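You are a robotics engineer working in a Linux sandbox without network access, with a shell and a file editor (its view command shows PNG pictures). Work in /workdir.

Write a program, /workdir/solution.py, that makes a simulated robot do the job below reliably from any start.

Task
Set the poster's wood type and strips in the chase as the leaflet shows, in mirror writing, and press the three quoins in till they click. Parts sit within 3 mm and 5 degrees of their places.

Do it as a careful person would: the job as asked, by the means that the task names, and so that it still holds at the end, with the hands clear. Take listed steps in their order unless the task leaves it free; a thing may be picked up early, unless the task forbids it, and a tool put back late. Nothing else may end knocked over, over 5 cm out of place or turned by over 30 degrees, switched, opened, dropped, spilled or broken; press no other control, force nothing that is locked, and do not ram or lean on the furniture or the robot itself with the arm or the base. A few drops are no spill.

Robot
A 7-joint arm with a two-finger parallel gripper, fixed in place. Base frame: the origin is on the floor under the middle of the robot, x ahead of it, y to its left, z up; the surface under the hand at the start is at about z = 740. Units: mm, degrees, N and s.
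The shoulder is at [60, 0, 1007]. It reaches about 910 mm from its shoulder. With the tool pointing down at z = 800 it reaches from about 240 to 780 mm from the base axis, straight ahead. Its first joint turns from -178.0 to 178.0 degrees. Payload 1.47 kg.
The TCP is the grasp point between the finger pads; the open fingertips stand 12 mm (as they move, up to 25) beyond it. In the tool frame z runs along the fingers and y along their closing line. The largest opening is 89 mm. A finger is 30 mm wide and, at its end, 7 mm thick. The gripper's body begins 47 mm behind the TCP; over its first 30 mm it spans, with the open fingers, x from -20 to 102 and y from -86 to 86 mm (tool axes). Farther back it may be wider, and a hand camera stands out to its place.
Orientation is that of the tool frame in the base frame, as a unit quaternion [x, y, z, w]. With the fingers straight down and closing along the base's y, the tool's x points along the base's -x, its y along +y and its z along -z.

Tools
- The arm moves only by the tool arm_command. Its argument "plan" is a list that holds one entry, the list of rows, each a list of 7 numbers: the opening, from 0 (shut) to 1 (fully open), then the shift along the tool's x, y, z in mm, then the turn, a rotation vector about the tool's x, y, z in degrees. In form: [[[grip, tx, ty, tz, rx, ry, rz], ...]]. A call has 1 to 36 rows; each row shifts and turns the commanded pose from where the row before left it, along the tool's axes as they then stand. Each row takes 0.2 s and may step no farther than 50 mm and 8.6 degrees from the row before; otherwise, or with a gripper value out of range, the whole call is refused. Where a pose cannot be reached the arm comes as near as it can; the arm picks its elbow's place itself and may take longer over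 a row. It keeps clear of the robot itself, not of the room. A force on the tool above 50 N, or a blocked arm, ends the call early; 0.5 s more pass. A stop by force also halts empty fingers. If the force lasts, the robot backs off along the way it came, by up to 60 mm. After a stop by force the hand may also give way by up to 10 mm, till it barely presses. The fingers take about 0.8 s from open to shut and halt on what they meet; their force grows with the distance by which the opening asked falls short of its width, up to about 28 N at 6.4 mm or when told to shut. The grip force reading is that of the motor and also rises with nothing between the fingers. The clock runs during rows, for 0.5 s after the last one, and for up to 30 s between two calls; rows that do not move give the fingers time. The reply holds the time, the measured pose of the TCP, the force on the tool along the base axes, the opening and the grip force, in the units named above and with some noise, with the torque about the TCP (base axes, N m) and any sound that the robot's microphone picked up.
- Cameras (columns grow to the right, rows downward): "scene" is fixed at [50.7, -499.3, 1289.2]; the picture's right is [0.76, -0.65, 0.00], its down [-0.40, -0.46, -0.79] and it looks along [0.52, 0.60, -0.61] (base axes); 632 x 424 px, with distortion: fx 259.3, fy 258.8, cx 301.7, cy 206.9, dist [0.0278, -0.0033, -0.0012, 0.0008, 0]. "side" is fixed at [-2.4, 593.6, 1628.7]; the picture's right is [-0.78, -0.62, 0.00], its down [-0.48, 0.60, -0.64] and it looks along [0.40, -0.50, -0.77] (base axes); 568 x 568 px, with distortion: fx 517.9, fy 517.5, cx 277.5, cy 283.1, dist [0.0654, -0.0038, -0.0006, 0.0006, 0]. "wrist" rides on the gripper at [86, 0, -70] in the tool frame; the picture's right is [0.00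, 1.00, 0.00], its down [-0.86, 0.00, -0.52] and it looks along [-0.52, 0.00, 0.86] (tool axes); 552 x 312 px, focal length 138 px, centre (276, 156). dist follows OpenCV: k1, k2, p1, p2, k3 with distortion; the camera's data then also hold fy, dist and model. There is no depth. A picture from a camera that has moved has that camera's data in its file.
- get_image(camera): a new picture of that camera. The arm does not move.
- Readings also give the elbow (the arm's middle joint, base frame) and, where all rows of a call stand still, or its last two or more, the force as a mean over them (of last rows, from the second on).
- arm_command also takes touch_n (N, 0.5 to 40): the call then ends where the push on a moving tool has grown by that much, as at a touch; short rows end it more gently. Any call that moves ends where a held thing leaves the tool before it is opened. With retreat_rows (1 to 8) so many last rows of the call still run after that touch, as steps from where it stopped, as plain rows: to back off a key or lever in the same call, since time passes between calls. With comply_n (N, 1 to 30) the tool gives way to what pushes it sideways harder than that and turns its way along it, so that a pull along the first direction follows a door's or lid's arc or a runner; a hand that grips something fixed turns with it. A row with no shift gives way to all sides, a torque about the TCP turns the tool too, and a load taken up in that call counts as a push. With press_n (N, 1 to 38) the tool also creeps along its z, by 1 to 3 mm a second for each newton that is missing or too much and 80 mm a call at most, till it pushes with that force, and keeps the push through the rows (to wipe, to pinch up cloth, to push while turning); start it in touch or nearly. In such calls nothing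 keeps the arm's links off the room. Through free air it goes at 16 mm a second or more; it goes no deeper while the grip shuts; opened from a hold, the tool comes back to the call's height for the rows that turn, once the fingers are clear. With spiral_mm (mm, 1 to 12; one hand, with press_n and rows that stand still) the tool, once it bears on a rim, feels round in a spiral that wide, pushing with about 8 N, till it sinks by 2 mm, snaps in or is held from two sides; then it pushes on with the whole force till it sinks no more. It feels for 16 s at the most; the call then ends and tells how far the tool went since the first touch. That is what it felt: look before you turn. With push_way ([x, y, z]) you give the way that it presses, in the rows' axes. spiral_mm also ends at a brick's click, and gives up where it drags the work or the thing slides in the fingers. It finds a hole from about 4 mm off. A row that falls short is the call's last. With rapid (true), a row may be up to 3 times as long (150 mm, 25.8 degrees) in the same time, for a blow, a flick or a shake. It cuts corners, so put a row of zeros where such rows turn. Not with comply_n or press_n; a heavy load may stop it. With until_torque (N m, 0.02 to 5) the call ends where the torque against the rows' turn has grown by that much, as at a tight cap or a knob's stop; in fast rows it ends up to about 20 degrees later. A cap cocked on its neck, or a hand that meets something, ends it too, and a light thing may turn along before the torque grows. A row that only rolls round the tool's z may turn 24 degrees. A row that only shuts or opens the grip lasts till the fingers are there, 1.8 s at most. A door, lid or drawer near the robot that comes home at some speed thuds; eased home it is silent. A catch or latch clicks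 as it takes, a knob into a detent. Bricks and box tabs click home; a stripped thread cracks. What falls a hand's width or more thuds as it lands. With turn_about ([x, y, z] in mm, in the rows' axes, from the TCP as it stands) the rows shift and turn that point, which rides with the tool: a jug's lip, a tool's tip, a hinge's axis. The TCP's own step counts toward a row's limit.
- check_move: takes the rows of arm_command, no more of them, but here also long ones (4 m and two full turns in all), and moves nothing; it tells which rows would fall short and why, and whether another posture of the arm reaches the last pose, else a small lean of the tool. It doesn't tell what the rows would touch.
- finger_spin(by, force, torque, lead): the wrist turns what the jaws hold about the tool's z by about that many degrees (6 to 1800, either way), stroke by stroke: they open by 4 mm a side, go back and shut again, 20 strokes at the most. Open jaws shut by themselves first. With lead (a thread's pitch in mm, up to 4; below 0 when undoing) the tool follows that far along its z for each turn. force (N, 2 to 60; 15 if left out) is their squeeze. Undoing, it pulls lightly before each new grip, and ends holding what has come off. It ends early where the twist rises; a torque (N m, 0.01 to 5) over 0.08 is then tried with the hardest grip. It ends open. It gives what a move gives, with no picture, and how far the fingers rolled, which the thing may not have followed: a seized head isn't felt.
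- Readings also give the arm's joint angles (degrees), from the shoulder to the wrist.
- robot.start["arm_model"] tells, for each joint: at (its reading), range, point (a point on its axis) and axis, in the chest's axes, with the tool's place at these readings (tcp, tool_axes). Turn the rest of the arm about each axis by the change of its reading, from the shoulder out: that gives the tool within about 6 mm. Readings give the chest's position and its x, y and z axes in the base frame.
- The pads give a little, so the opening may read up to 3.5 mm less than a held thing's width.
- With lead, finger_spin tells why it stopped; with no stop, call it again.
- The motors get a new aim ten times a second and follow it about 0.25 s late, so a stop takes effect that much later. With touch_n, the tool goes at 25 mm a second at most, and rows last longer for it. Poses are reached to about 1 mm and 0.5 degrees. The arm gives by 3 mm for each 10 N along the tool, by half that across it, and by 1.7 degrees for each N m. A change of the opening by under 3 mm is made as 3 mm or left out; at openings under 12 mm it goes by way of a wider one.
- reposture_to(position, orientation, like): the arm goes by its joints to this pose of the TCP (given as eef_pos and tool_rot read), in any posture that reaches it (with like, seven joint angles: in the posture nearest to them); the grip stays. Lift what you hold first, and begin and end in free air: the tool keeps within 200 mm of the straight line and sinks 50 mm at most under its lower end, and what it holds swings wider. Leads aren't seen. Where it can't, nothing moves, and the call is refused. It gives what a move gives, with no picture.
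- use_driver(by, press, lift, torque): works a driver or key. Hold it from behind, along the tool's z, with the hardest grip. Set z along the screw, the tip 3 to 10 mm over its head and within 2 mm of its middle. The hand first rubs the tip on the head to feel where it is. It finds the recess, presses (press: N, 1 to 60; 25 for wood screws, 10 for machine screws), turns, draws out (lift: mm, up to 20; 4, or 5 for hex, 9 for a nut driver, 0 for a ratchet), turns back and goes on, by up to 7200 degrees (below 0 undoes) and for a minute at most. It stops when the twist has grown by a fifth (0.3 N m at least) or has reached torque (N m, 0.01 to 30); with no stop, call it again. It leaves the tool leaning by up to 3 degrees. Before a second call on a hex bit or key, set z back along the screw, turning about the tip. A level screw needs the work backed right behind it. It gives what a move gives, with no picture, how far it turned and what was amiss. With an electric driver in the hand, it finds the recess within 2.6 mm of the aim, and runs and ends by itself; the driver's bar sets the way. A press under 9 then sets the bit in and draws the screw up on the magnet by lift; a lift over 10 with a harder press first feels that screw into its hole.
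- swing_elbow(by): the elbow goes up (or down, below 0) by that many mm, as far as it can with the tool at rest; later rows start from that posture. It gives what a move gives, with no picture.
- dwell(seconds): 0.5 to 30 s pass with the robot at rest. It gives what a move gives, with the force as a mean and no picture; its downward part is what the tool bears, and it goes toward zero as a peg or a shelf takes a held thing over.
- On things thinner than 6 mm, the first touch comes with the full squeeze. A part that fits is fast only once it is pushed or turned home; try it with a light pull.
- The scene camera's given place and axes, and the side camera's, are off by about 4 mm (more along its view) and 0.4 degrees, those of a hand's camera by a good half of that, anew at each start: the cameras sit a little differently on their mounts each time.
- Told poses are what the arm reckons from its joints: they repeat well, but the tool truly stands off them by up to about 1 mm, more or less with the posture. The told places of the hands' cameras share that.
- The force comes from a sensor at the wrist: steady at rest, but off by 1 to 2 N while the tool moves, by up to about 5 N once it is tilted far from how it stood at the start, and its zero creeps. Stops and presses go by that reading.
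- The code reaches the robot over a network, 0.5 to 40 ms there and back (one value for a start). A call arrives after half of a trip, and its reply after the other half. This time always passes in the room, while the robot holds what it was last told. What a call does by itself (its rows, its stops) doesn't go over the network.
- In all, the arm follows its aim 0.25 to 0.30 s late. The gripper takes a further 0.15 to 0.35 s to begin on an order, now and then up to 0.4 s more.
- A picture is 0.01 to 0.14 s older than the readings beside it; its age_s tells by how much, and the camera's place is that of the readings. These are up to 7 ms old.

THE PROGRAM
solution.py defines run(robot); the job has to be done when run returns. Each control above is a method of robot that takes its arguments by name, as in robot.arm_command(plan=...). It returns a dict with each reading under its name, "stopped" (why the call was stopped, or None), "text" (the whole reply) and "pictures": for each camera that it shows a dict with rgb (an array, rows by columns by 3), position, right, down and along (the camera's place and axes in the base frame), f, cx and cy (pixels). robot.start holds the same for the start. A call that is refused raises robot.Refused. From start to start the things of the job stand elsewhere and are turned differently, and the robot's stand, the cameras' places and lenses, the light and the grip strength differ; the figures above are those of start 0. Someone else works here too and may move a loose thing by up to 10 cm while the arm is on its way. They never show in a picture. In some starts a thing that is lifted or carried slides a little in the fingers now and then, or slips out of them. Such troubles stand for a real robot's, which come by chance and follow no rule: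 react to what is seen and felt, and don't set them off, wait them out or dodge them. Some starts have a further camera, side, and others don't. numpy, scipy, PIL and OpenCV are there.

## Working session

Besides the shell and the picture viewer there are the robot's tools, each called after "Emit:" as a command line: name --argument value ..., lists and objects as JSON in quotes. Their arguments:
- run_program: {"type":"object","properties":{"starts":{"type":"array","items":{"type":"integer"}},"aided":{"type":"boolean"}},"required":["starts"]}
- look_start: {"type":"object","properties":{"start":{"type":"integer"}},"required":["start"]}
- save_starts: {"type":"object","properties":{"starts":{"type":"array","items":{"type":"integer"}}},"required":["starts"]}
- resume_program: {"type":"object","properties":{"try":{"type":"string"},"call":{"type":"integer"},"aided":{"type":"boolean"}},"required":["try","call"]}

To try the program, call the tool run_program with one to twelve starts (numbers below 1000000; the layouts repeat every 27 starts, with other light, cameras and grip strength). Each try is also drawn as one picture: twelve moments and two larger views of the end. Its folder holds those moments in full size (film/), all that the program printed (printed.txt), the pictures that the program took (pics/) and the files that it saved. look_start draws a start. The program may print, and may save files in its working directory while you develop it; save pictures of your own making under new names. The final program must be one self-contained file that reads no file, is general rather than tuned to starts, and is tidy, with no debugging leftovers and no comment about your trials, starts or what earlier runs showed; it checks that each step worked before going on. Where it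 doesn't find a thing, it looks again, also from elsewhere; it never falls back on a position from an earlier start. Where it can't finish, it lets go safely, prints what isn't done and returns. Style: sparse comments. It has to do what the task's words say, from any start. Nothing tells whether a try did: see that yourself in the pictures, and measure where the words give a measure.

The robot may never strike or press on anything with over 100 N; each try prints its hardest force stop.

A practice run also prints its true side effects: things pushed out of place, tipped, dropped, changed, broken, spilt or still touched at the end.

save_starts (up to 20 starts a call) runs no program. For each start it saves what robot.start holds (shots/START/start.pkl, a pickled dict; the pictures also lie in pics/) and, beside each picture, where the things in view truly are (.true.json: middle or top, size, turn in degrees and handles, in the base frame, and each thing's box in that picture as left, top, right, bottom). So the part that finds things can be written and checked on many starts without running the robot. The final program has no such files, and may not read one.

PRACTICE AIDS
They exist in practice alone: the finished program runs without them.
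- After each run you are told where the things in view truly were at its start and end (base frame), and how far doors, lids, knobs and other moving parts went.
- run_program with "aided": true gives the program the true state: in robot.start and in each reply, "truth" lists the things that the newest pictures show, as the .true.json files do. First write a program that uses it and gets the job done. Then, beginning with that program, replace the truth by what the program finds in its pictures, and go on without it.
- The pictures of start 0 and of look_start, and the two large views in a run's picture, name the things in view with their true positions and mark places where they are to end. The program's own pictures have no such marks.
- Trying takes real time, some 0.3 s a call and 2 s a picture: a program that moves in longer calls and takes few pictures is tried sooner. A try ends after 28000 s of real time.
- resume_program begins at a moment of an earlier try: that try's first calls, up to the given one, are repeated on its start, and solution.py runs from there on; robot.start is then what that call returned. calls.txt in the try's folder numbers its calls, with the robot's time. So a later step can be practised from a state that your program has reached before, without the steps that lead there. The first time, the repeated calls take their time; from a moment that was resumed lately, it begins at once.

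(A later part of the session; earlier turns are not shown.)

```bash
cd /workdir; cat > ov.py <<'E'
import pickle,json,glob,os,numpy as np
for s in sorted(int(x) for x in os.listdir('shots')):
    d=pickle.load(open(f'shots/{s}/start.pkl','rb'))
    th={}
    for f in glob.glob(f'shots/{s}/pics/*.true.json'):
        for t in json.load(open(f))['things']:
            th[(t['name'],tuple(t['centre']))]=t
    print('==',s,d['eef_pos'],d['tool_rot'],d['chest position'],{k:(v['rgb'].shape[:2],v['f'],list(np.round(v['position']).astype(int))) for k,v in d['pictures'].items()})
    print('   ','; '.join(f"{t['name'].replace('poster ','').replace('letter ','').replace(' block','').replace(' furniture strip','')} {int(t['centre'][0])},{int(t['centre'][1])},{int(t['foot_top_z'][0])} y{int(t['yaw'])}" for t in th.values()))
E
python3 ov.py | sed 's/np.int64//g'
```

```text
== 0 [486.5, -221.6, 989.8] [-0.002, 1.0, -0.003, -0.002] [-0.1, -0.1, 1007.0] {'scene': ((424, 632), 259.3, [(51), (-499), (1289)]), 'wrist': ((312, 552), 137.6, [(402), (-223), (1060)]), 'side': ((568, 568), 517.9, [(-2), (594), (1629)])}
    chase 433,14,740 y161; o 569,279,744 y48; p 408,326,744 y-90; e 403,252,744 y85; n 346,429,744 y-35; hare cut 487,396,744 y-96; s 414,417,744 y158; t 338,347,744 y96; u 482,321,744 y-97; d 477,247,744 y-90; i 329,231,744 y178; o 668,294,740 y-7; long 686,-318,740 y90; long 419,-299,744 y-96; dark 544,-315,744 y-98; dark 371,-293,744 y-98
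== 1 [399.5, 233.8, 1083.2] [0.0, 1.0, 0.0, 0.0] [0.1, 0.0, 1006.9] {'scene': ((424, 632), 272.5, [(51), (-500), (1289)]), 'wrist': ((312, 552), 137.6, [(313), (235), (1153)]), 'side': ((568, 568), 603.2, [(121), (-476), (1562)])}
    chase 573,116,740 y73; o 786,414,740 y-103; p 468,405,744 y104; e 414,366,744 y2; n 398,508,744 y-97; hare cut 545,500,744 y-95; s 470,528,744 y-165; t 383,451,744 y-74; u 562,408,744 y86; d 559,353,744 y22; i 371,368,744 y170; o 645,502,744 y155; long 646,-202,744 y-81; long 477,-175,744 y-89; dark 603,-175,744 y-91; dark 429,-175,744 y-91
== 2 [444.5, -152.8, 1054.5] [0.0, 1.0, 0.0, 0.0] [0.1, 0.1, 1007.0] {'scene': ((424, 632), 229.5, [(220), (649), (1289)]), 'wrist': ((312, 552), 137.6, [(358), (-153), (1124)]), 'side': ((568, 568), 583.1, [(208), (858), (1458)])}
    chase 567,123,740 y70; o 761,380,740 y-167; p 468,415,744 y-86; e 468,340,744 y89; n 394,490,744 y-94; hare cut 534,497,744 y-36; s 468,490,744 y-88; t 393,389,744 y26; u 542,415,744 y-93; d 555,328,744 y-119; i 394,340,744 y-91; o 620,440,744 y-91; long 729,-256,740 y-68; long 458,-185,744 y-88; dark 584,-183,744 y-90; dark 410,-186,744 y-90
== 3 [383.5, -326.9, 995.5] [0.0, 1.0, 0.0, 0.0] [0.1, 0.0, 1007.1] {'scene': ((424, 632), 318.0, [(400), (649), (1449)]), 'wrist': ((312, 552), 137.6, [(299), (-326), (1065)]), 'side': ((568, 568), 503.1, [(8), (530), (1652)])}
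    chase 512,69,740 y101; o 673,341,740 y32; p 402,371,744 y-87; e 400,296,744 y88; n 312,421,744 y-177; hare cut 428,444,744 y169; s 366,434,744 y158; t 328,372,744 y88; u 476,369,744 y-94; d 499,291,744 y50; i 306,305,744 y136; o 752,325,740 y134; long 601,-225,744 y-89; long 427,-225,744 y-89; dark 553,-225,744 y-91; dark 379,-225,744 y-91
== 4 [396.8, 236.1, 1082.6] [0.001, 1.0, 0.001, -0.001] [-0.0, 0.2, 1007.0] {'scene': ((424, 632), 248.6, [(221), (-649), (1449)]), 'wrist': ((312, 552), 137.6, [(312), (237), (1152)]), 'side': ((568, 568), 747.1, [(-520), (823), (1809)])}
    chase 370,408,740 y-35; o 217,738,744 y-18; p 143,594,744 y-40; e 203,528,744 y1; n 58,577,744 y-142; hare cut 114,704,744 y26; s 64,639,744 y57; t 4,601,744 y-57; u 194,648,744 y-46; d 235,624,744 y131; i 121,464,744 y51; o 310,640,744 y-176; long 802,368,740 y115; long 566,159,744 y-48; dark 661,241,744 y-50; dark 530,127,744 y-50
== 5 [503.6, -8.2, 1083.4] [0.0, 1.0, 0.0, 0.0] [0.1, 0.1, 1007.0] {'scene': ((424, 632), 305.7, [(400), (-649), (1289)]), 'wrist': ((312, 552), 137.6, [(418), (-7), (1153)]), 'side': ((568, 568), 574.7, [(138), (617), (1615)])}
    chase 542,70,740 y-168; o 627,302,744 y-15; p 516,421,744 y-69; e 489,272,744 y84; n 382,418,744 y167; hare cut 621,455,744 y122; s 481,476,744 y97; t 387,356,744 y28; u 446,425,744 y-118; d 546,292,744 y-90; i 389,296,744 y-132; o 801,298,740 y37; long 651,-225,744 y-89; long 476,-244,744 y-89; dark 603,-225,744 y-91; dark 429,-225,744 y-91
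== 6 [530.2, 22.8, 994.3] [0.0, 1.0, -0.001, -0.001] [0.2, -0.0, 1007.1] {'scene': ((424, 632), 250.0, [(50), (500), (1449)]), 'wrist': ((312, 552), 137.6, [(444), (22), (1064)]), 'side': ((568, 568), 480.1, [(188), (783), (1640)])}
    chase 551,113,740 y164; o 822,394,740 y28; p 569,407,744 y-1; e 494,367,744 y115; n 406,563,740 y-87; hare cut 606,512,744 y100; s 506,475,744 y145; t 419,397,744 y158; u 617,417,744 y91; d 421,332,744 y166; i 438,460,744 y77; o 655,326,744 y-19; long 860,-203,740 y-65; long 508,-215,744 y-98; dark 633,-183,744 y-91; dark 459,-184,744 y-91
== 7 [495.6, 24.8, 984.0] [0.0, 1.0, 0.0, 0.0] [-0.0, 0.2, 1007.1] {'scene': ((424, 632), 256.6, [(221), (649), (1289)]), 'wrist': ((312, 552), 137.6, [(410), (23), (1054)]), 'side': ((568, 568), 608.7, [(-81), (663), (1397)])}
    chase 544,15,740 y-167; o 636,362,744 y121; p 478,326,744 y-87; e 488,255,744 y12; n 387,410,744 y42; hare cut 553,400,744 y-93; s 452,414,744 y-106; t 384,337,744 y-9; u 552,325,744 y-93; d 556,271,744 y-85; i 384,256,744 y-77; o 644,253,744 y-167; long 651,-275,744 y-89; long 477,-275,744 y-89; dark 603,-275,744 y-91; dark 429,-275,744 y-91
== 8 [354.9, -316.1, 996.1] [0.0, 1.0, -0.001, 0.001] [-0.1, 0.0, 1007.2] {'scene': ((424, 632), 255.7, [(220), (649), (1289)]), 'wrist': ((312, 552), 137.6, [(270), (-317), (1066)]), 'side': ((568, 568), 581.7, [(152), (760), (1540)])}
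    chase 479,89,740 y-92; o 582,264,744 y176; p 582,463,744 y-137; e 390,321,744 y-87; n 320,438,744 y-166; hare cut 492,440,744 y-93; s 418,440,744 y-88; t 388,373,744 y44; u 492,365,744 y-93; d 513,305,744 y145; i 317,277,744 y-96; o 719,367,740 y86; long 602,-242,744 y-89; long 428,-242,744 y-89; dark 554,-242,744 y-91; dark 380,-242,744 y-91
== 9 [384.1, -0.8, 1057.0] [0.001, 1.0, 0.0, 0.0] [-0.0, -0.1, 1007.0] {'scene': ((424, 632), 288.2, [(221), (-500), (1289)]), 'wrist': ((312, 552), 137.6, [(299), (-2), (1127)]), 'side': ((568, 568), 639.0, [(165), (-786), (1374)])}
    chase 491,20,740 y-27; o 598,391,744 y169; p 423,325,744 y-92; e 373,227,744 y173; n 357,407,744 y-100; hare cut 505,391,744 y-99; s 431,399,744 y-94; t 321,302,744 y97; u 492,292,744 y-15; d 511,217,744 y-38; i 299,250,744 y-3; o 590,282,744 y137; long 602,-276,744 y-84; long 429,-292,744 y-84; dark 554,-280,744 y-86; dark 381,-297,744 y-86
== 10 [435.8, 49.7, 1045.7] [0.0, 1.0, 0.0, 0.0] [0.0, 0.1, 1006.8] {'scene': ((424, 632), 316.3, [(50), (649), (1449)]), 'wrist': ((312, 552), 137.6, [(352), (50), (1115)]), 'side': ((568, 568), 643.6, [(11), (769), (1415)])}
    chase 488,39,740 y-176; o 604,259,744 y-180; p 463,342,744 y-80; e 471,268,744 y95; n 395,421,744 y22; hare cut 542,448,744 y-153; s 455,417,744 y-82; t 362,352,744 y-27; u 545,334,744 y155; d 545,276,744 y-80; i 398,260,744 y-85; o 632,387,744 y-25; long 762,-276,740 y-101; long 455,-226,744 y-91; dark 581,-230,744 y-93; dark 410,-268,744 y89
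== 11 [445.6, -126.0, 985.5] [-0.001, 1.0, 0.0, 0.0] [0.0, -0.0, 1007.0] {'scene': ((424, 632), 252.9, [(220), (499), (1289)]), 'wrist': ((312, 552), 137.6, [(361), (-127), (1055)]), 'side': ((568, 568), 605.8, [(-92), (767), (1416)])}
    chase 435,102,740 y-90; o 665,460,740 y117; p 419,413,744 y-86; e 419,338,744 y89; n 345,488,744 y-94; hare cut 493,488,744 y-93; s 407,471,744 y-123; t 345,413,744 y89; u 481,397,744 y132; d 521,333,744 y-35; i 345,338,744 y-91; o 592,389,744 y-160; long 599,-177,744 y-86; long 425,-187,744 y-86; dark 551,-180,744 y-88; dark 378,-190,744 y-88
== 12 [368.8, -317.3, 983.9] [0.0, 1.0, 0.0, -0.001] [-0.0, -0.2, 1006.7] {'scene': ((424, 632), 252.2, [(50), (649), (1449)]), 'wrist': ((312, 552), 137.6, [(284), (-316), (1054)]), 'side': ((568, 568), 519.8, [(-20), (580), (1622)])}
    chase 488,75,740 y180; o 567,269,744 y-125; p 452,444,744 y123; e 442,272,744 y8; n 354,428,744 y-175; hare cut 530,465,744 y168; s 309,432,744 y-180; t 344,363,744 y90; u 488,357,744 y-51; d 498,269,744 y-119; i 351,312,744 y-144; o 550,341,744 y-89; long 712,-323,740 y-70; long 433,-250,744 y93; dark 583,-230,744 y-102; dark 375,-249,744 y-90
== 13 [439.0, -17.6, 1009.7] [0.001, 1.0, -0.001, 0.001] [0.2, 0.0, 1007.1] {'scene': ((424, 632), 264.1, [(400), (500), (1449)]), 'wrist': ((312, 552), 137.6, [(352), (-16), (1079)]), 'side': ((568, 568), 557.5, [(-564), (371), (1399)])}
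    chase 360,421,740 y-139; o 160,718,744 y111; p 119,542,744 y-38; e 175,492,744 y137; n 11,510,744 y132; hare cut 146,631,744 y154; s 63,592,744 y-39; t 70,487,744 y137; u 184,573,744 y148; d 225,547,744 y-38; i 104,417,744 y8; o 257,811,740 y-151; long 655,266,744 y-44; long 532,143,744 y-44; dark 621,232,744 y-46; dark 466,142,744 y-47
== 14 [458.1, 63.6, 984.1] [0.0, 1.0, -0.001, -0.001] [0.1, 0.0, 1007.0] {'scene': ((424, 632), 321.2, [(400), (650), (1449)]), 'wrist': ((312, 552), 137.6, [(372), (63), (1054)]), 'side': ((568, 568), 468.4, [(-208), (467), (1681)])}
    chase 381,439,740 y-45; o 337,757,740 y-140; p 114,592,744 y-41; e 167,539,744 y134; n 25,578,744 y-168; hare cut 139,672,744 y119; s 60,645,744 y-42; t 62,539,744 y134; u 204,643,744 y-41; d 219,592,744 y-41; i 116,472,744 y133; o 257,685,744 y72; long 700,290,744 y-45; long 574,170,744 y-45; dark 665,257,744 y-47; dark 539,137,744 y-47
== 15 [463.1, 267.1, 1001.6] [0.001, 1.0, 0.001, 0.001] [-0.0, -0.0, 1006.8] {'scene': ((424, 632), 316.9, [(221), (-649), (1449)]), 'wrist': ((312, 552), 137.6, [(377), (266), (1072)]), 'side': ((568, 568), 574.3, [(16), (-427), (1539)])}
    chase 556,131,740 y-157; o 675,396,744 y-162; p 518,415,744 y-86; e 543,363,744 y3; n 498,562,740 y-91; hare cut 575,509,744 y93; s 518,490,744 y-88; t 450,310,744 y99; u 458,505,744 y-135; d 617,345,744 y-172; i 494,354,744 y-89; o 676,332,744 y159; long 784,-219,740 y84; long 511,-183,744 y-86; dark 663,-207,744 y77; dark 470,-141,744 y-88
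== 16 [466.0, 260.4, 1005.3] [0.0, 1.0, 0.0, 0.0] [0.1, -0.1, 1007.0] {'scene': ((424, 632), 247.4, [(50), (499), (1289)]), 'wrist': ((312, 552), 137.6, [(380), (259), (1075)]), 'side': ((568, 568), 515.5, [(172), (-663), (1410)])}
    chase 543,55,740 y-165; o 716,401,740 y87; p 468,365,744 y-86; e 389,282,744 y86; n 369,432,744 y-169; hare cut 542,440,744 y-93; s 442,518,740 y-73; t 402,361,744 y-167; u 542,365,744 y-93; d 545,272,744 y-178; i 374,505,740 y-82; o 639,425,744 y40; long 650,-229,744 y-89; long 476,-230,744 y-89; dark 602,-230,744 y-91; dark 428,-230,744 y-91
== 17 [459.9, 50.6, 1001.6] [0.001, 1.0, 0.0, 0.0] [-0.0, 0.1, 1007.1] {'scene': ((424, 632), 329.8, [(220), (649), (1289)]), 'wrist': ((312, 552), 137.6, [(374), (52), (1072)]), 'side': ((568, 568), 602.4, [(249), (-804), (1411)])}
    chase 529,32,740 y-91; o 764,308,740 y50; p 448,302,744 y-141; e 482,237,744 y-173; n 375,435,744 y102; hare cut 519,407,744 y0; s 433,434,744 y-175; t 372,290,744 y-8; u 542,330,744 y-94; d 541,255,744 y-87; i 376,231,744 y-153; o 645,285,744 y2; long 762,-311,740 y-93; long 465,-277,744 y-93; dark 591,-286,744 y-95; dark 417,-273,744 y-95
== 18 [391.7, -247.1, 1053.8] [-0.001, 1.0, 0.0, 0.0] [0.0, -0.2, 1007.1] {'scene': ((424, 632), 313.7, [(51), (649), (1289)]), 'wrist': ((312, 552), 137.6, [(307), (-249), (1123)]), 'side': ((568, 568), 766.5, [(-14), (943), (1756)])}
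    chase 547,89,740 y174; o 602,428,744 y-88; p 398,320,744 y-17; e 462,271,744 y92; n 378,443,744 y-120; hare cut 517,424,744 y-58; s 350,324,744 y3; t 398,385,744 y76; u 532,350,744 y-90; d 536,275,744 y-84; i 388,267,744 y-88; o 717,357,740 y20; long 649,-242,744 y-91; long 475,-236,744 y-91; dark 601,-240,744 y-93; dark 427,-234,744 y-93
== 19 [434.1, 206.8, 1038.0] [0.0, 1.0, 0.0, 0.0] [0.2, 0.0, 1007.0] {'scene': ((424, 632), 280.4, [(51), (500), (1289)]), 'wrist': ((312, 552), 137.6, [(348), (208), (1108)]), 'side': ((568, 568), 586.9, [(21), (-560), (1484)])}
    chase 535,115,740 y-171; o 641,396,744 y60; p 496,374,744 y154; e 472,324,744 y82; n 390,486,744 y-90; hare cut 563,464,744 y-99; s 489,473,744 y-94; t 420,412,744 y75; u 554,390,744 y-100; d 546,315,744 y-93; i 399,332,744 y-98; o 616,329,744 y-15; long 704,-227,740 y83; long 477,-175,744 y-89; dark 603,-175,744 y-91; dark 429,-175,744 y-91
== 20 [195.7, 385.1, 1037.8] [0.0, 1.0, 0.001, 0.001] [-0.0, 0.1, 1007.0] {'scene': ((424, 632), 216.4, [(399), (-499), (1450)]), 'wrist': ((312, 552), 137.6, [(109), (386), (1108)]), 'side': ((568, 568), 458.8, [(385), (-383), (1404)])}
    chase 446,461,740 y-146; o 268,766,744 y-53; p 187,609,744 y76; e 245,557,744 y127; n 83,646,744 y174; hare cut 210,720,744 y-54; s 152,674,744 y-49; t 141,569,744 y128; u 256,661,744 y-55; d 303,603,744 y-48; i 198,521,744 y-22; o 307,688,744 y42; long 735,329,744 y-46; long 608,209,744 y-46; dark 700,296,744 y-48; dark 573,176,744 y-48
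== 21 [445.6, 124.3, 997.0] [0.0, 1.0, 0.0, 0.0] [-0.1, -0.2, 1007.0] {'scene': ((424, 632), 323.6, [(220), (-499), (1289)]), 'wrist': ((312, 552), 137.6, [(360), (126), (1066)]), 'side': ((568, 568), 766.5, [(-118), (1108), (1684)])}
    chase 494,172,740 y68; o 573,554,744 y111; p 422,490,744 y-176; e 416,358,744 y-102; n 328,536,744 y-144; hare cut 492,540,744 y-93; s 362,412,744 y96; t 344,465,744 y89; u 492,465,744 y-93; d 492,390,744 y-86; i 424,429,744 y-24; o 680,482,740 y125; long 719,-211,740 y-74; long 427,-125,744 y-89; dark 553,-125,744 y-91; dark 379,-125,744 y-91
== 22 [405.7, 347.5, 1065.5] [0.0, 1.0, 0.0, 0.0] [-0.1, 0.1, 1006.8] {'scene': ((424, 632), 251.1, [(50), (500), (1449)]), 'wrist': ((312, 552), 137.6, [(321), (346), (1135)]), 'side': ((568, 568), 517.8, [(195), (-413), (1615)])}
    chase 473,181,740 y-93; o 671,543,740 y-133; p 537,581,744 y142; e 407,381,744 y-93; n 379,436,744 y138; hare cut 439,564,744 y39; s 310,372,744 y-71; t 311,443,744 y65; u 464,466,744 y-33; d 471,405,744 y-85; i 369,501,744 y40; o 661,429,740 y63; long 736,-189,740 y140; long 427,-125,744 y-89; dark 553,-125,744 y-91; dark 379,-125,744 y-91
== 23 [454.9, 88.7, 997.9] [0.002, 1.0, 0.0, 0.001] [-0.1, 0.2, 1007.0] {'scene': ((424, 632), 216.8, [(50), (500), (1289)]), 'wrist': ((312, 552), 137.6, [(370), (90), (1067)]), 'side': ((568, 568), 572.4, [(-377), (876), (1387)])}
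    chase 341,436,740 y134; o 170,754,744 y-59; p 102,620,744 y-58; e 140,544,744 y63; n -16,626,744 y-50; hare cut 91,728,744 y-49; s 59,660,744 y-163; t 36,572,744 y133; u 143,674,744 y-50; d 193,599,744 y-36; i 88,517,744 y-47; o 263,667,744 y-117; long 658,330,744 y-46; long 530,212,744 y-46; dark 637,277,744 y142; dark 495,179,744 y-48
== 24 [113.7, 515.3, 1031.1] [0.001, 1.0, 0.001, 0.0] [-0.0, -0.0, 1006.9] {'scene': ((424, 632), 243.1, [(400), (-499), (1289)]), 'wrist': ((312, 552), 137.6, [(28), (516), (1101)]), 'side': ((568, 568), 615.6, [(340), (-248), (1682)])}
    chase 439,369,740 y-47; o 301,678,744 y-116; p 198,552,744 y-153; e 231,514,744 y134; n 56,581,744 y98; hare cut 176,689,744 y55; s 126,621,744 y-43; t 147,573,744 y-48; u 227,600,744 y-135; d 312,559,744 y-150; i 207,449,744 y-64; o 352,600,744 y-35; long 725,266,744 y-44; long 602,143,744 y-44; dark 692,232,744 y-46; dark 568,109,744 y-46
== 25 [455.8, 81.1, 1007.8] [0.001, 1.0, -0.001, 0.001] [-0.1, 0.1, 1007.1] {'scene': ((424, 632), 252.1, [(51), (650), (1449)]), 'wrist': ((312, 552), 137.6, [(369), (82), (1077)]), 'side': ((568, 568), 480.1, [(-213), (464), (1654)])}
    chase 418,400,740 y-45; o 243,691,744 y-41; p 164,553,744 y-45; e 205,519,744 y29; n 42,581,744 y111; hare cut 168,676,744 y-60; s 115,610,744 y-47; t 91,492,744 y-8; u 237,614,744 y-153; d 273,558,744 y153; i 171,464,744 y40; o 334,746,740 y132; long 726,266,744 y-44; long 603,143,744 y-44; dark 692,232,744 y-46; dark 569,109,744 y-46
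== 26 [452.9, 96.6, 1067.7] [0.0, 1.0, 0.0, 0.0] [0.0, -0.0, 1007.0] {'scene': ((424, 632), 319.1, [(400), (-499), (1450)]), 'wrist': ((312, 552), 137.6, [(368), (97), (1137)]), 'side': ((568, 568), 492.9, [(-197), (522), (1664)])}
    chase 384,448,740 y45; o 206,788,744 y47; p 164,649,744 y-39; e 213,621,744 y-98; n 59,647,744 y-47; hare cut 160,755,744 y-46; s 109,701,744 y-41; t 153,575,744 y-157; u 215,703,744 y-46; d 269,652,744 y-39; i 133,529,744 y-148; o 327,716,744 y43; long 680,378,744 y-44; long 557,255,744 y-44; dark 646,344,744 y-46; dark 523,221,744 y-46
== 27 [421.1, -146.5, 1076.8] [0.0, 1.0, 0.0, 0.0] [0.1, -0.0, 1007.2] {'scene': ((424, 632), 311.8, [(220), (649), (1289)]), 'wrist': ((312, 552), 137.6, [(335), (-145), (1146)]), 'side': ((568, 568), 468.4, [(174), (559), (1726)])}
    chase 433,14,740 y161; o 569,279,744 y48; p 408,326,744 y-90; e 403,252,744 y85; n 346,429,744 y-35; hare cut 487,396,744 y-96; s 414,417,744 y158; t 338,347,744 y96; u 482,321,744 y-97; d 477,247,744 y-90; i 329,231,744 y178; o 668,294,740 y-7; long 686,-318,740 y90; long 419,-299,744 y-96; dark 544,-315,744 y-98; dark 371,-293,744 y-98
== 28 [392.3, -245.4, 1057.9] [0.0, 1.0, 0.0, 0.0] [-0.1, -0.0, 1006.8] {'scene': ((424, 632), 216.4, [(401), (500), (1289)]), 'wrist': ((312, 552), 137.6, [(307), (-247), (1128)]), 'side': ((568, 568), 534.9, [(178), (755), (1581)])}
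    chase 573,116,740 y73; o 786,414,740 y-103; p 468,405,744 y104; e 414,366,744 y2; n 398,508,744 y-97; hare cut 545,500,744 y-95; s 470,528,744 y-165; t 383,451,744 y-74; u 562,408,744 y86; d 559,353,744 y22; i 371,368,744 y170; o 645,502,744 y155; long 646,-202,744 y-81; long 477,-175,744 y-89; dark 603,-175,744 y-91; dark 429,-175,744 y-91
== 54 [350.1, 309.7, 998.4] [0.001, 1.0, 0.0, 0.0] [0.1, 0.1, 1006.9] {'scene': ((424, 632), 329.9, [(220), (-499), (1449)]), 'wrist': ((312, 552), 137.6, [(263), (310), (1068)]), 'side': ((568, 568), 577.1, [(68), (-639), (1574)])}
    chase 433,14,740 y161; o 569,279,744 y48; p 408,326,744 y-90; e 403,252,744 y85; n 346,429,744 y-35; hare cut 487,396,744 y-96; s 414,417,744 y158; t 338,347,744 y96; u 482,321,744 y-97; d 477,247,744 y-90; i 329,231,744 y178; o 668,294,740 y-7; long 686,-318,740 y90; long 419,-299,744 y-96; dark 544,-315,744 y-98; dark 371,-293,744 y-98
```

```bash
cd /workdir; python3 - <<'E'
from PIL import Image
ss=[2,3,4,6,13,16,22,23,26]
W=Image.new('RGB',(568*3,568*3))
for i,s in enumerate(ss):
    W.paste(Image.open(f'shots/{s}/pics/000_side.png'),(568*(i%3),568*(i//3)))
W.save('v/a.png')
W=Image.new('RGB',(632*3,424*3))
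for i,s in enumerate(ss):
    W.paste(Image.open(f'shots/{s}/pics/000_scene.png'),(632*(i%3),424*(i//3)))
W.save('v/b.png')
E
```

```text
(no output)
```

View /workdir/v/a.png

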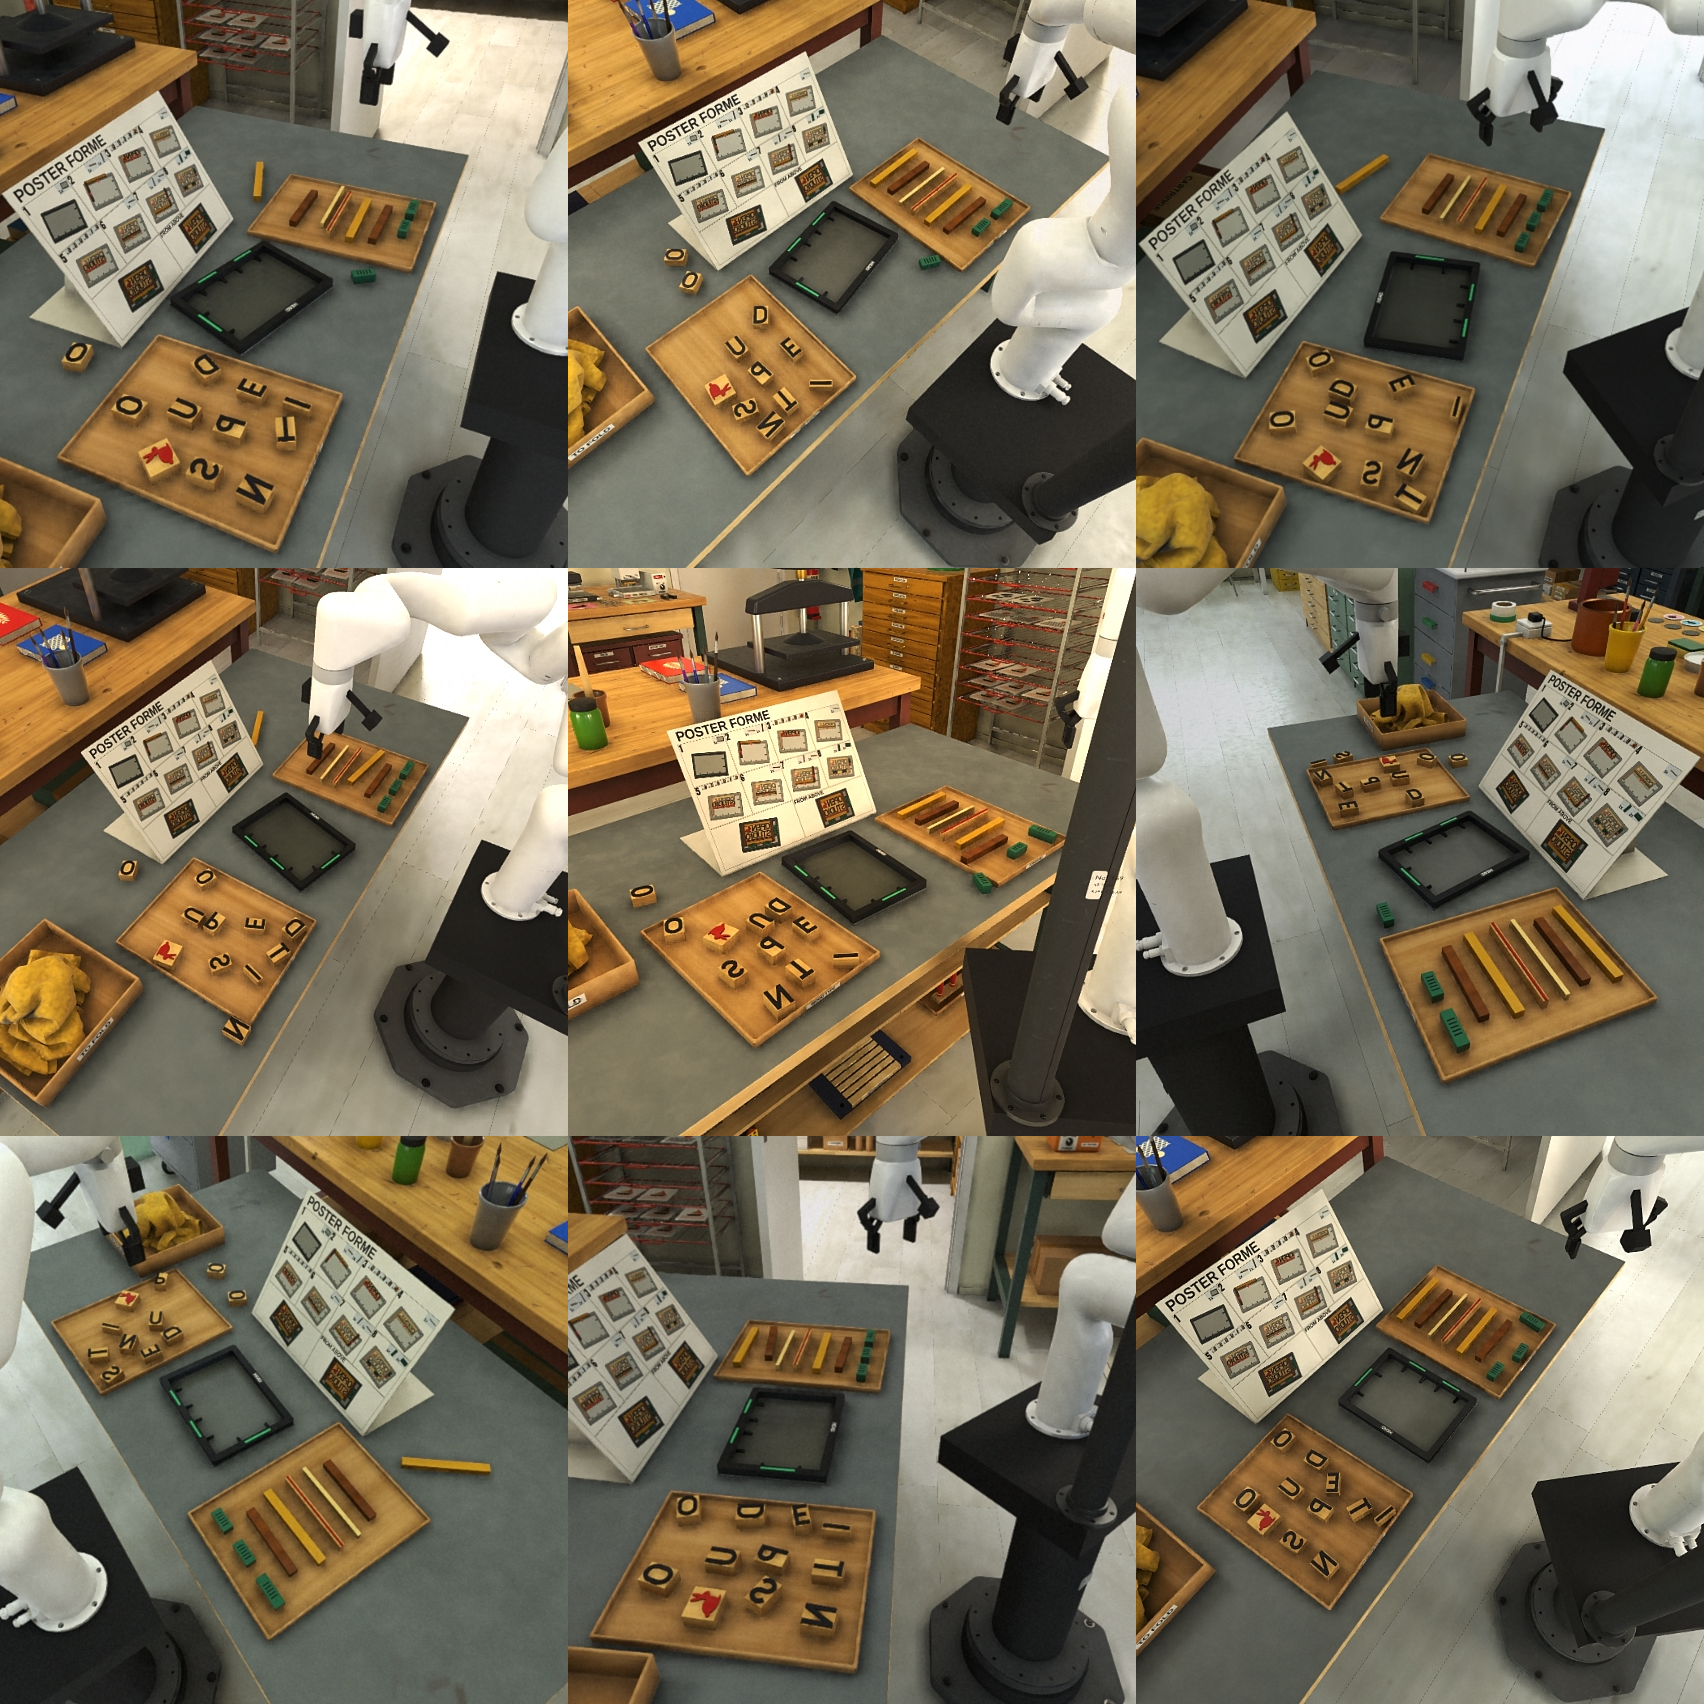

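View /workdir/v/b.png

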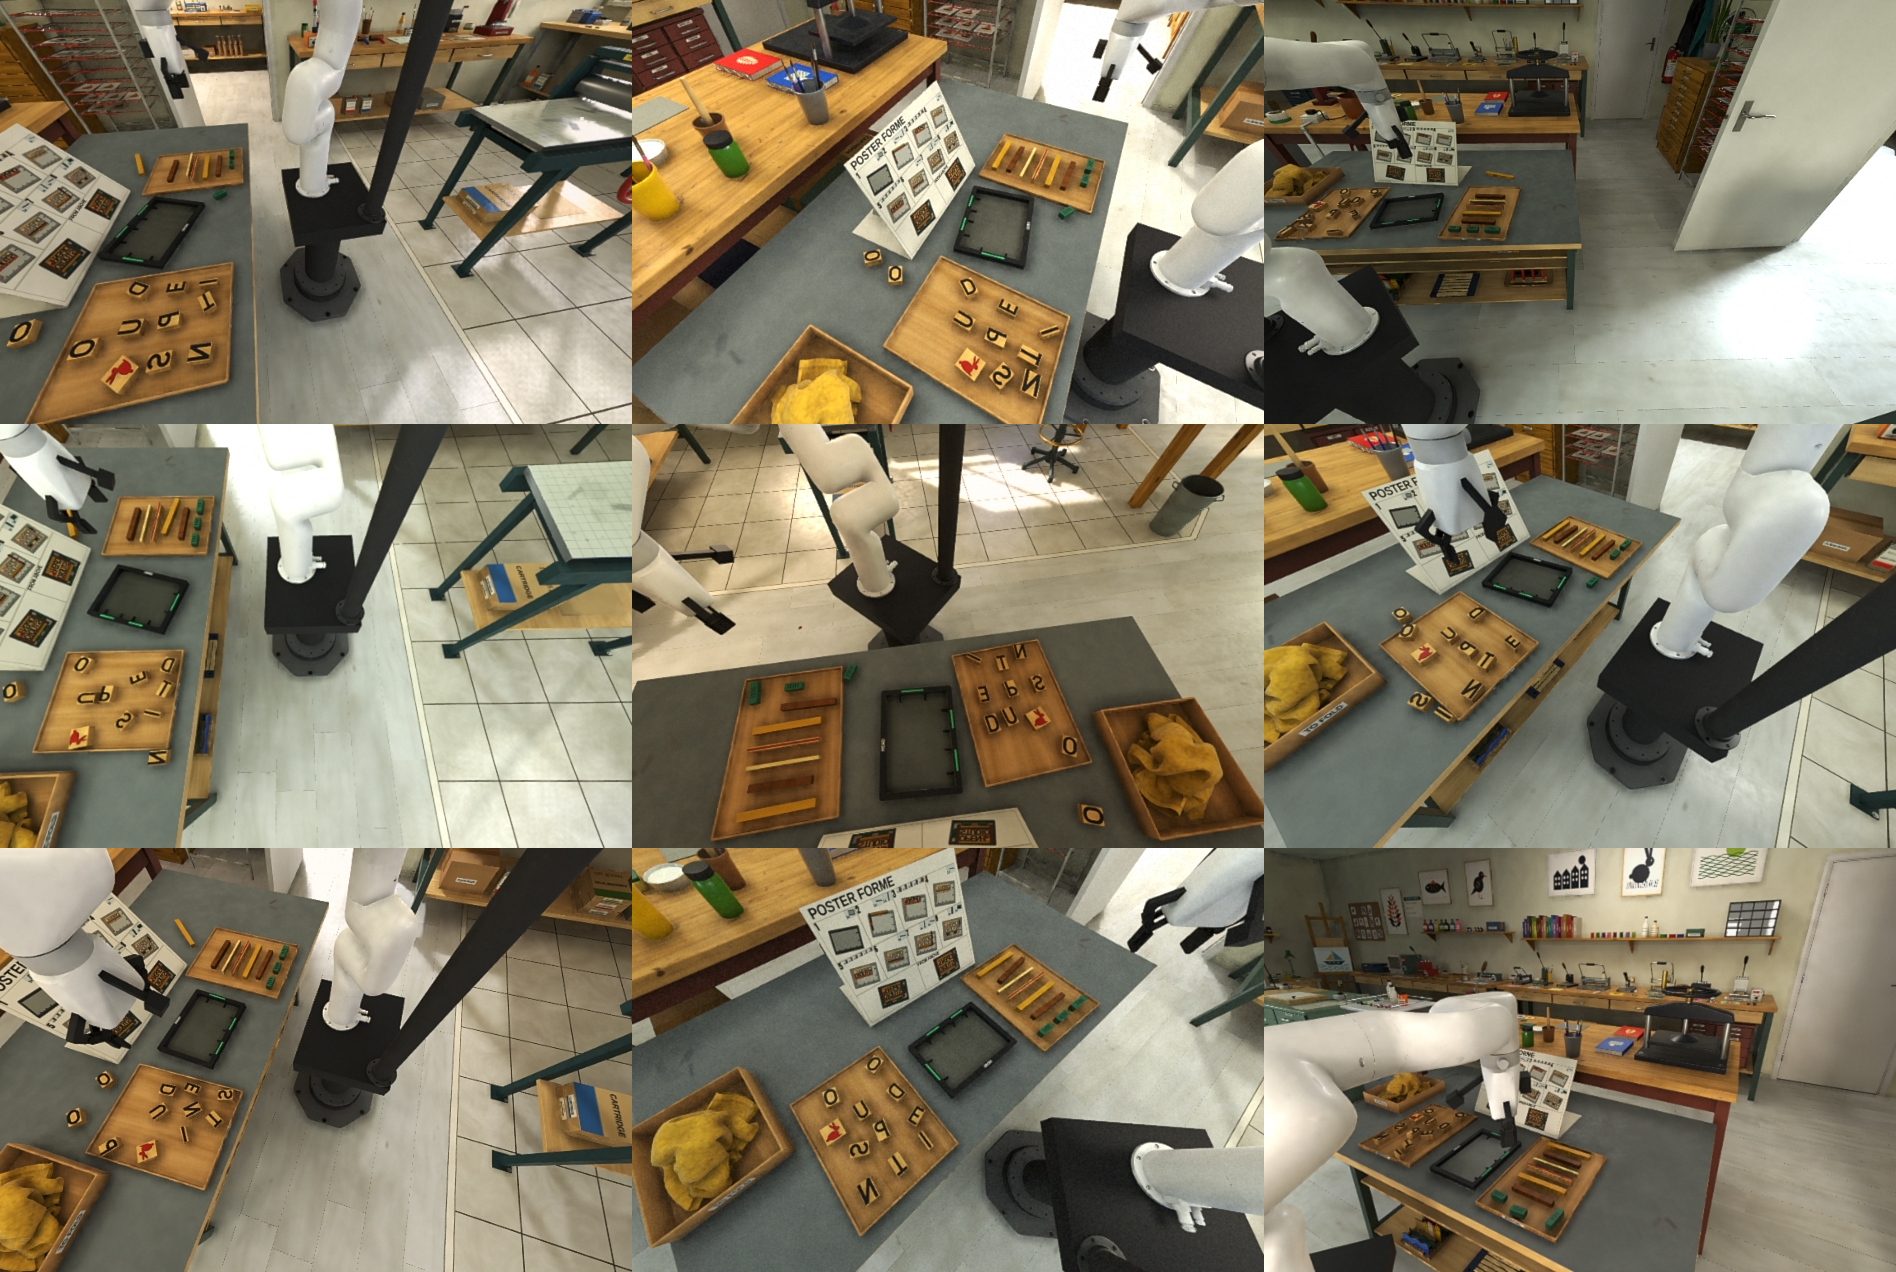

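```bash
cd /workdir; cat > geo.py <<'E'
import numpy as np, cv2, pickle, json
def rays(cam, uv):
    uv=np.asarray(uv,float).reshape(-1,2)
    K=np.array([[cam['f'],0,cam['cx']],[0,cam.get('fy',cam['f']),cam['cy']],[0,0,1]])
    n=cv2.undistortPoints(uv[:,None],K,np.array(cam.get('dist',[0]*5),float))[:,0]
    return n[:,:1]*np.array(cam['right'])+n[:,1:]*np.array(cam['down'])+np.array(cam['along'])
def onz(cam,uv,z):
    r=rays(cam,uv); p=np.array(cam['position'])
    return p+r*((z-p[2])/r[:,2:])
def proj(cam,P):
    d=np.asarray(P,float)-np.array(cam['position'])
    z=d@np.array(cam['along']); x=d@np.array(cam['right'])/z; y=d@np.array(cam['down'])/z
    k=cam.get('dist',[0]*5); r2=x*x+y*y; g=1+k[0]*r2+k[1]*r2*r2
    xd=x*g+2*k[2]*x*y+k[3]*(r2+2*x*x); yd=y*g+k[2]*(r2+2*y*y)+2*k[3]*x*y
    return np.stack([cam['f']*xd+cam['cx'],cam.get('fy',cam['f'])*yd+cam['cy']],-1)
E
python3 - <<'E'
from geo import *
from scipy.optimize import least_squares
d=pickle.load(open('shots/0/start.pkl','rb')); c=d['pictures']['side']
b=onz(c,np.array([[353,694],[644,462]])/2.4,741); print(b)
u=(b[1]-b[0]); u/=np.linalg.norm(u); n=np.array([-u[1],u[0],0])
t=np.array([[157,398],[519,185]])/2.4
f=lambda p:(proj(c,b+p[0]*n+[0,0,p[1]])-t).ravel()
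r=least_squares(f,[100,200]); print(r.x,r.fun,n)
E
```

```text
[[ 666.81345085  208.06946684  741.        ]
 [ 660.8008801  -207.91862458  741.        ]]
[152.49969148 258.75649038] [ 0.45185769 -0.79776262 -0.2431393   0.66223521] [ 0.99989556 -0.0144522   0.        ]
```

```bash
cd /workdir; cat > solution.py <<'E'
import numpy as np, pickle, time
from scipy.spatial.transform import Rotation as Rot
def run(robot):
    st={'r':robot.start}; pics=[]
    print(robot.start.keys())
    def pose():
        r=st['r']; return np.array(r['eef_pos']),Rot.from_quat(r['tool_rot'])
    def go(p,R,grip=1.0):
        p0,R0=pose(); p=np.array(p,float)
        rv=(R0.inv()*R).as_rotvec(degrees=True)
        n=int(max(1,np.ceil(np.linalg.norm(p-p0)/40),np.ceil(np.linalg.norm(rv)/8)))
        rows=[];Rk=R0
        for k in range(n):
            rows.append([grip,*Rk.inv().apply((p-p0)/n),*(rv/n)])
            Rk=Rk*Rot.from_rotvec(rv/n,degrees=True)
        for i in range(0,n,36):
            st['r']=robot.arm_command(plan=[[[float(x) for x in r] for r in rows[i:i+36]]])
        r=st['r']; print(np.round(p,1),r['eef_pos'],r['stopped'],r['joint angles'],list(r.get('pictures',{}).keys()),r['time_s'])
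    def snap():
        r=robot.get_image(camera='wrist'); pics.append(r['pictures']['wrist']); return r
    def down(yaw): return Rot.from_euler('z',yaw,degrees=True)*Rot.from_quat([0,1,0,0])
    go([450,0,980],down(0))
    print(st['r']['text'])
    print(snap()['text'])
    go([450,0,980],down(90)); snap()
    go([450,0,980],down(179)); snap()
    n=np.array([0.862,-0.012,-0.507]); up=np.array([0.507,-0.007,0.862]); u=np.cross(n,up)
    R=Rot.from_matrix(np.stack([up,u,n],1))
    o=np.array([664,0,741.])
    go(o+up*200-n*150,R); snap()
    for h in (170,90):
      for y in ((150,50,-50,-150) if h==170 else (-150,-50,50,150)):
        go(o+up*h-n*35+[0.014*y,y,0],R); snap()
    for y in (100,-100):
        go(o+up*45-n*40+[0.014*y,y,0],R); snap()
    go(o+up*200-n*150,R)
    pickle.dump(pics,open('p.pkl','wb'))
E
```

```text
(no output)
```

Emit:
run_program --starts '[0]' --aided true

```text
start 0: the program ran to its end; ended at 26 s after 29 calls; force stops 0; side effects: none; picture: runs/004_start0/film.png
truly, at the start (base frame, mm): poster chase middle [433.0, 14.0, 750.0], turned 161.0 degrees; poster letter o block middle [569.0, 279.0, 756.0], turned 48.0 degrees; poster letter p block middle [408.0, 326.0, 756.0], turned -90.0 degrees; poster letter e block middle [403.0, 252.0, 756.0], turned 85.0 degrees; poster letter n block middle [346.0, 429.0, 756.0], turned -35.0 degrees; hare cut block middle [487.0, 396.0, 756.0], turned -96.0 degrees; poster letter s block middle [414.0, 417.0, 756.0], turned 158.0 degrees; poster letter t block middle [338.0, 347.0, 756.0], turned 96.0 degrees; poster letter u block middle [482.0, 321.0, 756.0], turned -97.0 degrees; poster letter d block middle [477.0, 247.0, 756.0], turned -90.0 degrees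; poster letter i block middle [329.0, 231.0, 756.0], turned 178.0 degrees; poster letter o block middle [668.0, 294.0, 752.0], turned -7.0 degrees; long furniture strip middle [686.0, -318.0, 748.0], turned 90.0 degrees; long furniture strip middle [419.0, -299.0, 752.0], turned -96.0 degrees; dark furniture strip middle [544.0, -315.0, 752.0], turned -98.0 degrees; dark furniture strip middle [371.0, -293.0, 752.0], turned -98.0 degrees
truly, at the end (base frame, mm): poster chase middle [433.0, 14.0, 750.0], turned 161.0 degrees; poster letter o block middle [569.0, 279.0, 756.0], turned 48.0 degrees; poster letter p block middle [408.0, 326.0, 756.0], turned -90.0 degrees; poster letter e block middle [403.0, 252.0, 756.0], turned 85.0 degrees; poster letter n block middle [346.0, 429.0, 756.0], turned -35.0 degrees; hare cut block middle [487.0, 396.0, 756.0], turned -96.0 degrees; poster letter s block middle [414.0, 417.0, 756.0], turned 158.0 degrees; poster letter t block middle [338.0, 347.0, 756.0], turned 96.0 degrees; poster letter u block middle [482.0, 321.0, 756.0], turned -97.0 degrees; poster letter d block middle [477.0, 247.0, 756.0], turned -90.0 degrees; poster letter i block middle [329.0, 231.0, 756.0], turned 178.0 degrees; poster letter o block middle [668.0, 294.0, 752.0], turned -7.0 degrees; long furniture strip middle [686.0, -318.0, 748.0], turned 90.0 degrees; long furniture strip middle [419.0, -299.0, 752.0], turned -96.0 degrees; dark furniture strip middle [544.0, -315.0, 752.0], turned -98.0 degrees; dark furniture strip middle [371.0, -293.0, 752.0], turned -98.0 degrees
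dict_keys(['stopped', 'text', 'time_s', 'eef_pos', 'tool_rot', 'wrist_force', 'ft_torque', 'gripper_width', 'grasp_force', 'joint angles', 'elbow', 'chest position', 'chest axes', 'truth', 'pictures', 'arm_model'])
[450.   0. 980.] [449.8, 0.7, 979.8] None [-19.5, -16.6, 17.9, 131.0, 5.6, 64.8, 175.6] [] 1.8
time_s: 1.8
eef_pos: [449.8, 0.7, 979.8]
tool_rot: [0.002, 1.0, 0.0, 0.001]
wrist_force: [-0.5, -0.4, 0.2]
ft_torque: [0.05, -0.07, 0.0]
gripper_width: 88.8
grasp_force: 0.0
joint angles: [-19.5, -16.6, 17.9, 131.0, 5.6, 64.8, 175.6]
elbow: [32.1, 26.9, 1301.9]
joints allow a turn about the tool's z of: [0.0, -360.0]
chest position: [-0.1, -0.1, 1007.0]
chest axes: [[1.0, 0.0, 0.0], [0.0, 1.0, 0.0], [0.0, 0.0, 1.0]]
taken
[450.   0. 980.] [450.4, -1.0, 980.1] None [-8.4, -15.6, 7.6, 130.8, 2.3, 64.9, 87.7] [] 4.8
[450.   0. 980.] [450.1, 0.8, 980.1] None [2.1, -15.7, -1.9, 131.0, -0.5, 64.7, 1.4] [] 7.9
[6.361e+02 4.000e-01 9.894e+02] [635.8, 1.2, 990.8] None [-30.6, 4.9, 34.1, 142.7, 10.9, -26.9, -10.0] [] 10.2
[722.1 149.2 905.3] [722.6, 147.6, 904.0] None [6.7, 36.8, 22.3, 110.7, 50.1, -39.0, -41.7] [] 11.9
[720.7  49.2 905.3] [720.1, 48.9, 904.8] None [-12.2, 32.9, 27.4, 121.2, 30.1, -37.2, -31.4] [] 13.3
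[719.3 -50.8 905.3] [720.1, -50.8, 905.1] None [-30.4, 32.7, 30.8, 124.0, 10.3, -33.2, -24.0] [] 14.6
[ 717.9 -150.8  905.3] [717.7, -151.0, 906.2] None [-49.1, 36.7, 36.3, 120.7, -8.3, -27.3, -19.4] [] 15.9
[ 677.4 -150.2  836.3] [676.9, -149.9, 836.0] None [-51.0, 44.2, 35.2, 127.0, -10.2, -38.7, -24.2] [] 17.1
[678.8 -50.2 836.3] [679.2, -50.3, 836.2] None [-34.4, 41.6, 33.2, 130.2, 6.2, -46.0, -26.3] [] 18.4
[680.2  49.8 836.3] [680.0, 50.0, 834.8] None [-19.0, 43.1, 34.4, 127.3, 23.6, -51.1, -31.6] [] 19.6
[681.6 149.8 836.3] [681.8, 149.7, 837.0] None [-3.3, 46.6, 34.5, 118.1, 39.5, -54.1, -37.8] [] 20.9
[653.7 100.2 800.1] [653.9, 100.4, 800.1] None [-10.5, 49.2, 33.0, 127.1, 26.5, -60.0, -29.6] [] 22.0
[650.9 -99.8 800.1] [651.3, -100.4, 800.4] None [-41.2, 45.8, 29.1, 132.3, -7.0, -48.8, -22.6] [] 23.9
[6.361e+02 4.000e-01 9.894e+02] [636.5, 2.2, 988.8] None [-33.2, 5.5, 37.8, 142.3, 14.4, -26.6, -13.1] [] 25.7
```

```bash
cd /workdir; ls -R runs/004_start0; cat runs/004_start0/calls.txt | head; python3 - <<'E'
import pickle,glob
from geo import *
from PIL import Image
pics=pickle.load(open(glob.glob('runs/004_start0/**/p.pkl',recursive=True)[0],'rb'))
W=Image.new('RGB',(552*3,312*5))
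for i,p in enumerate(pics): W.paste(Image.fromarray(p['rgb']),(552*(i%3),312*(i//3)))
W.save('v/a.png')
E
```

```text
runs/004_start0:
calls.txt
film
film.png
p.pkl
pics
printed.txt
solution.py

runs/004_start0/film:
00_0s.png
01_0s.png
02_8s.png
03_8s.png
04_13s.png
05_13s.png
06_18s.png
07_18s.png
08_24s.png
09_24s.png
10_26s.png
11_26s.png

runs/004_start0/pics:
000_scene.json
000_scene.png
000_side.json
000_side.png
000_wrist.json
000_wrist.png
002_wrist.json
002_wrist.png
004_wrist.json
004_wrist.png
007_wrist.json
007_wrist.png
009_wrist.json
009_wrist.png
011_wrist.json
011_wrist.png
014_wrist.json
014_wrist.png
016_wrist.json
016_wrist.png
018_wrist.json
018_wrist.png
020_wrist.json
020_wrist.png
023_wrist.json
023_wrist.png
025_wrist.json
025_wrist.png
027_wrist.json
027_wrist.png
029_wrist.json
029_wrist.png
032_wrist.json
032_wrist.png
1 1.8 s arm_command
2 1.9 s get_image
3 4.8 s arm_command
4 4.9 s get_image
5 7.9 s arm_command
6 7.9 s get_image
7 10.2 s arm_command
8 10.2 s get_image
9 11.9 s arm_command
10 11.9 s get_image
```

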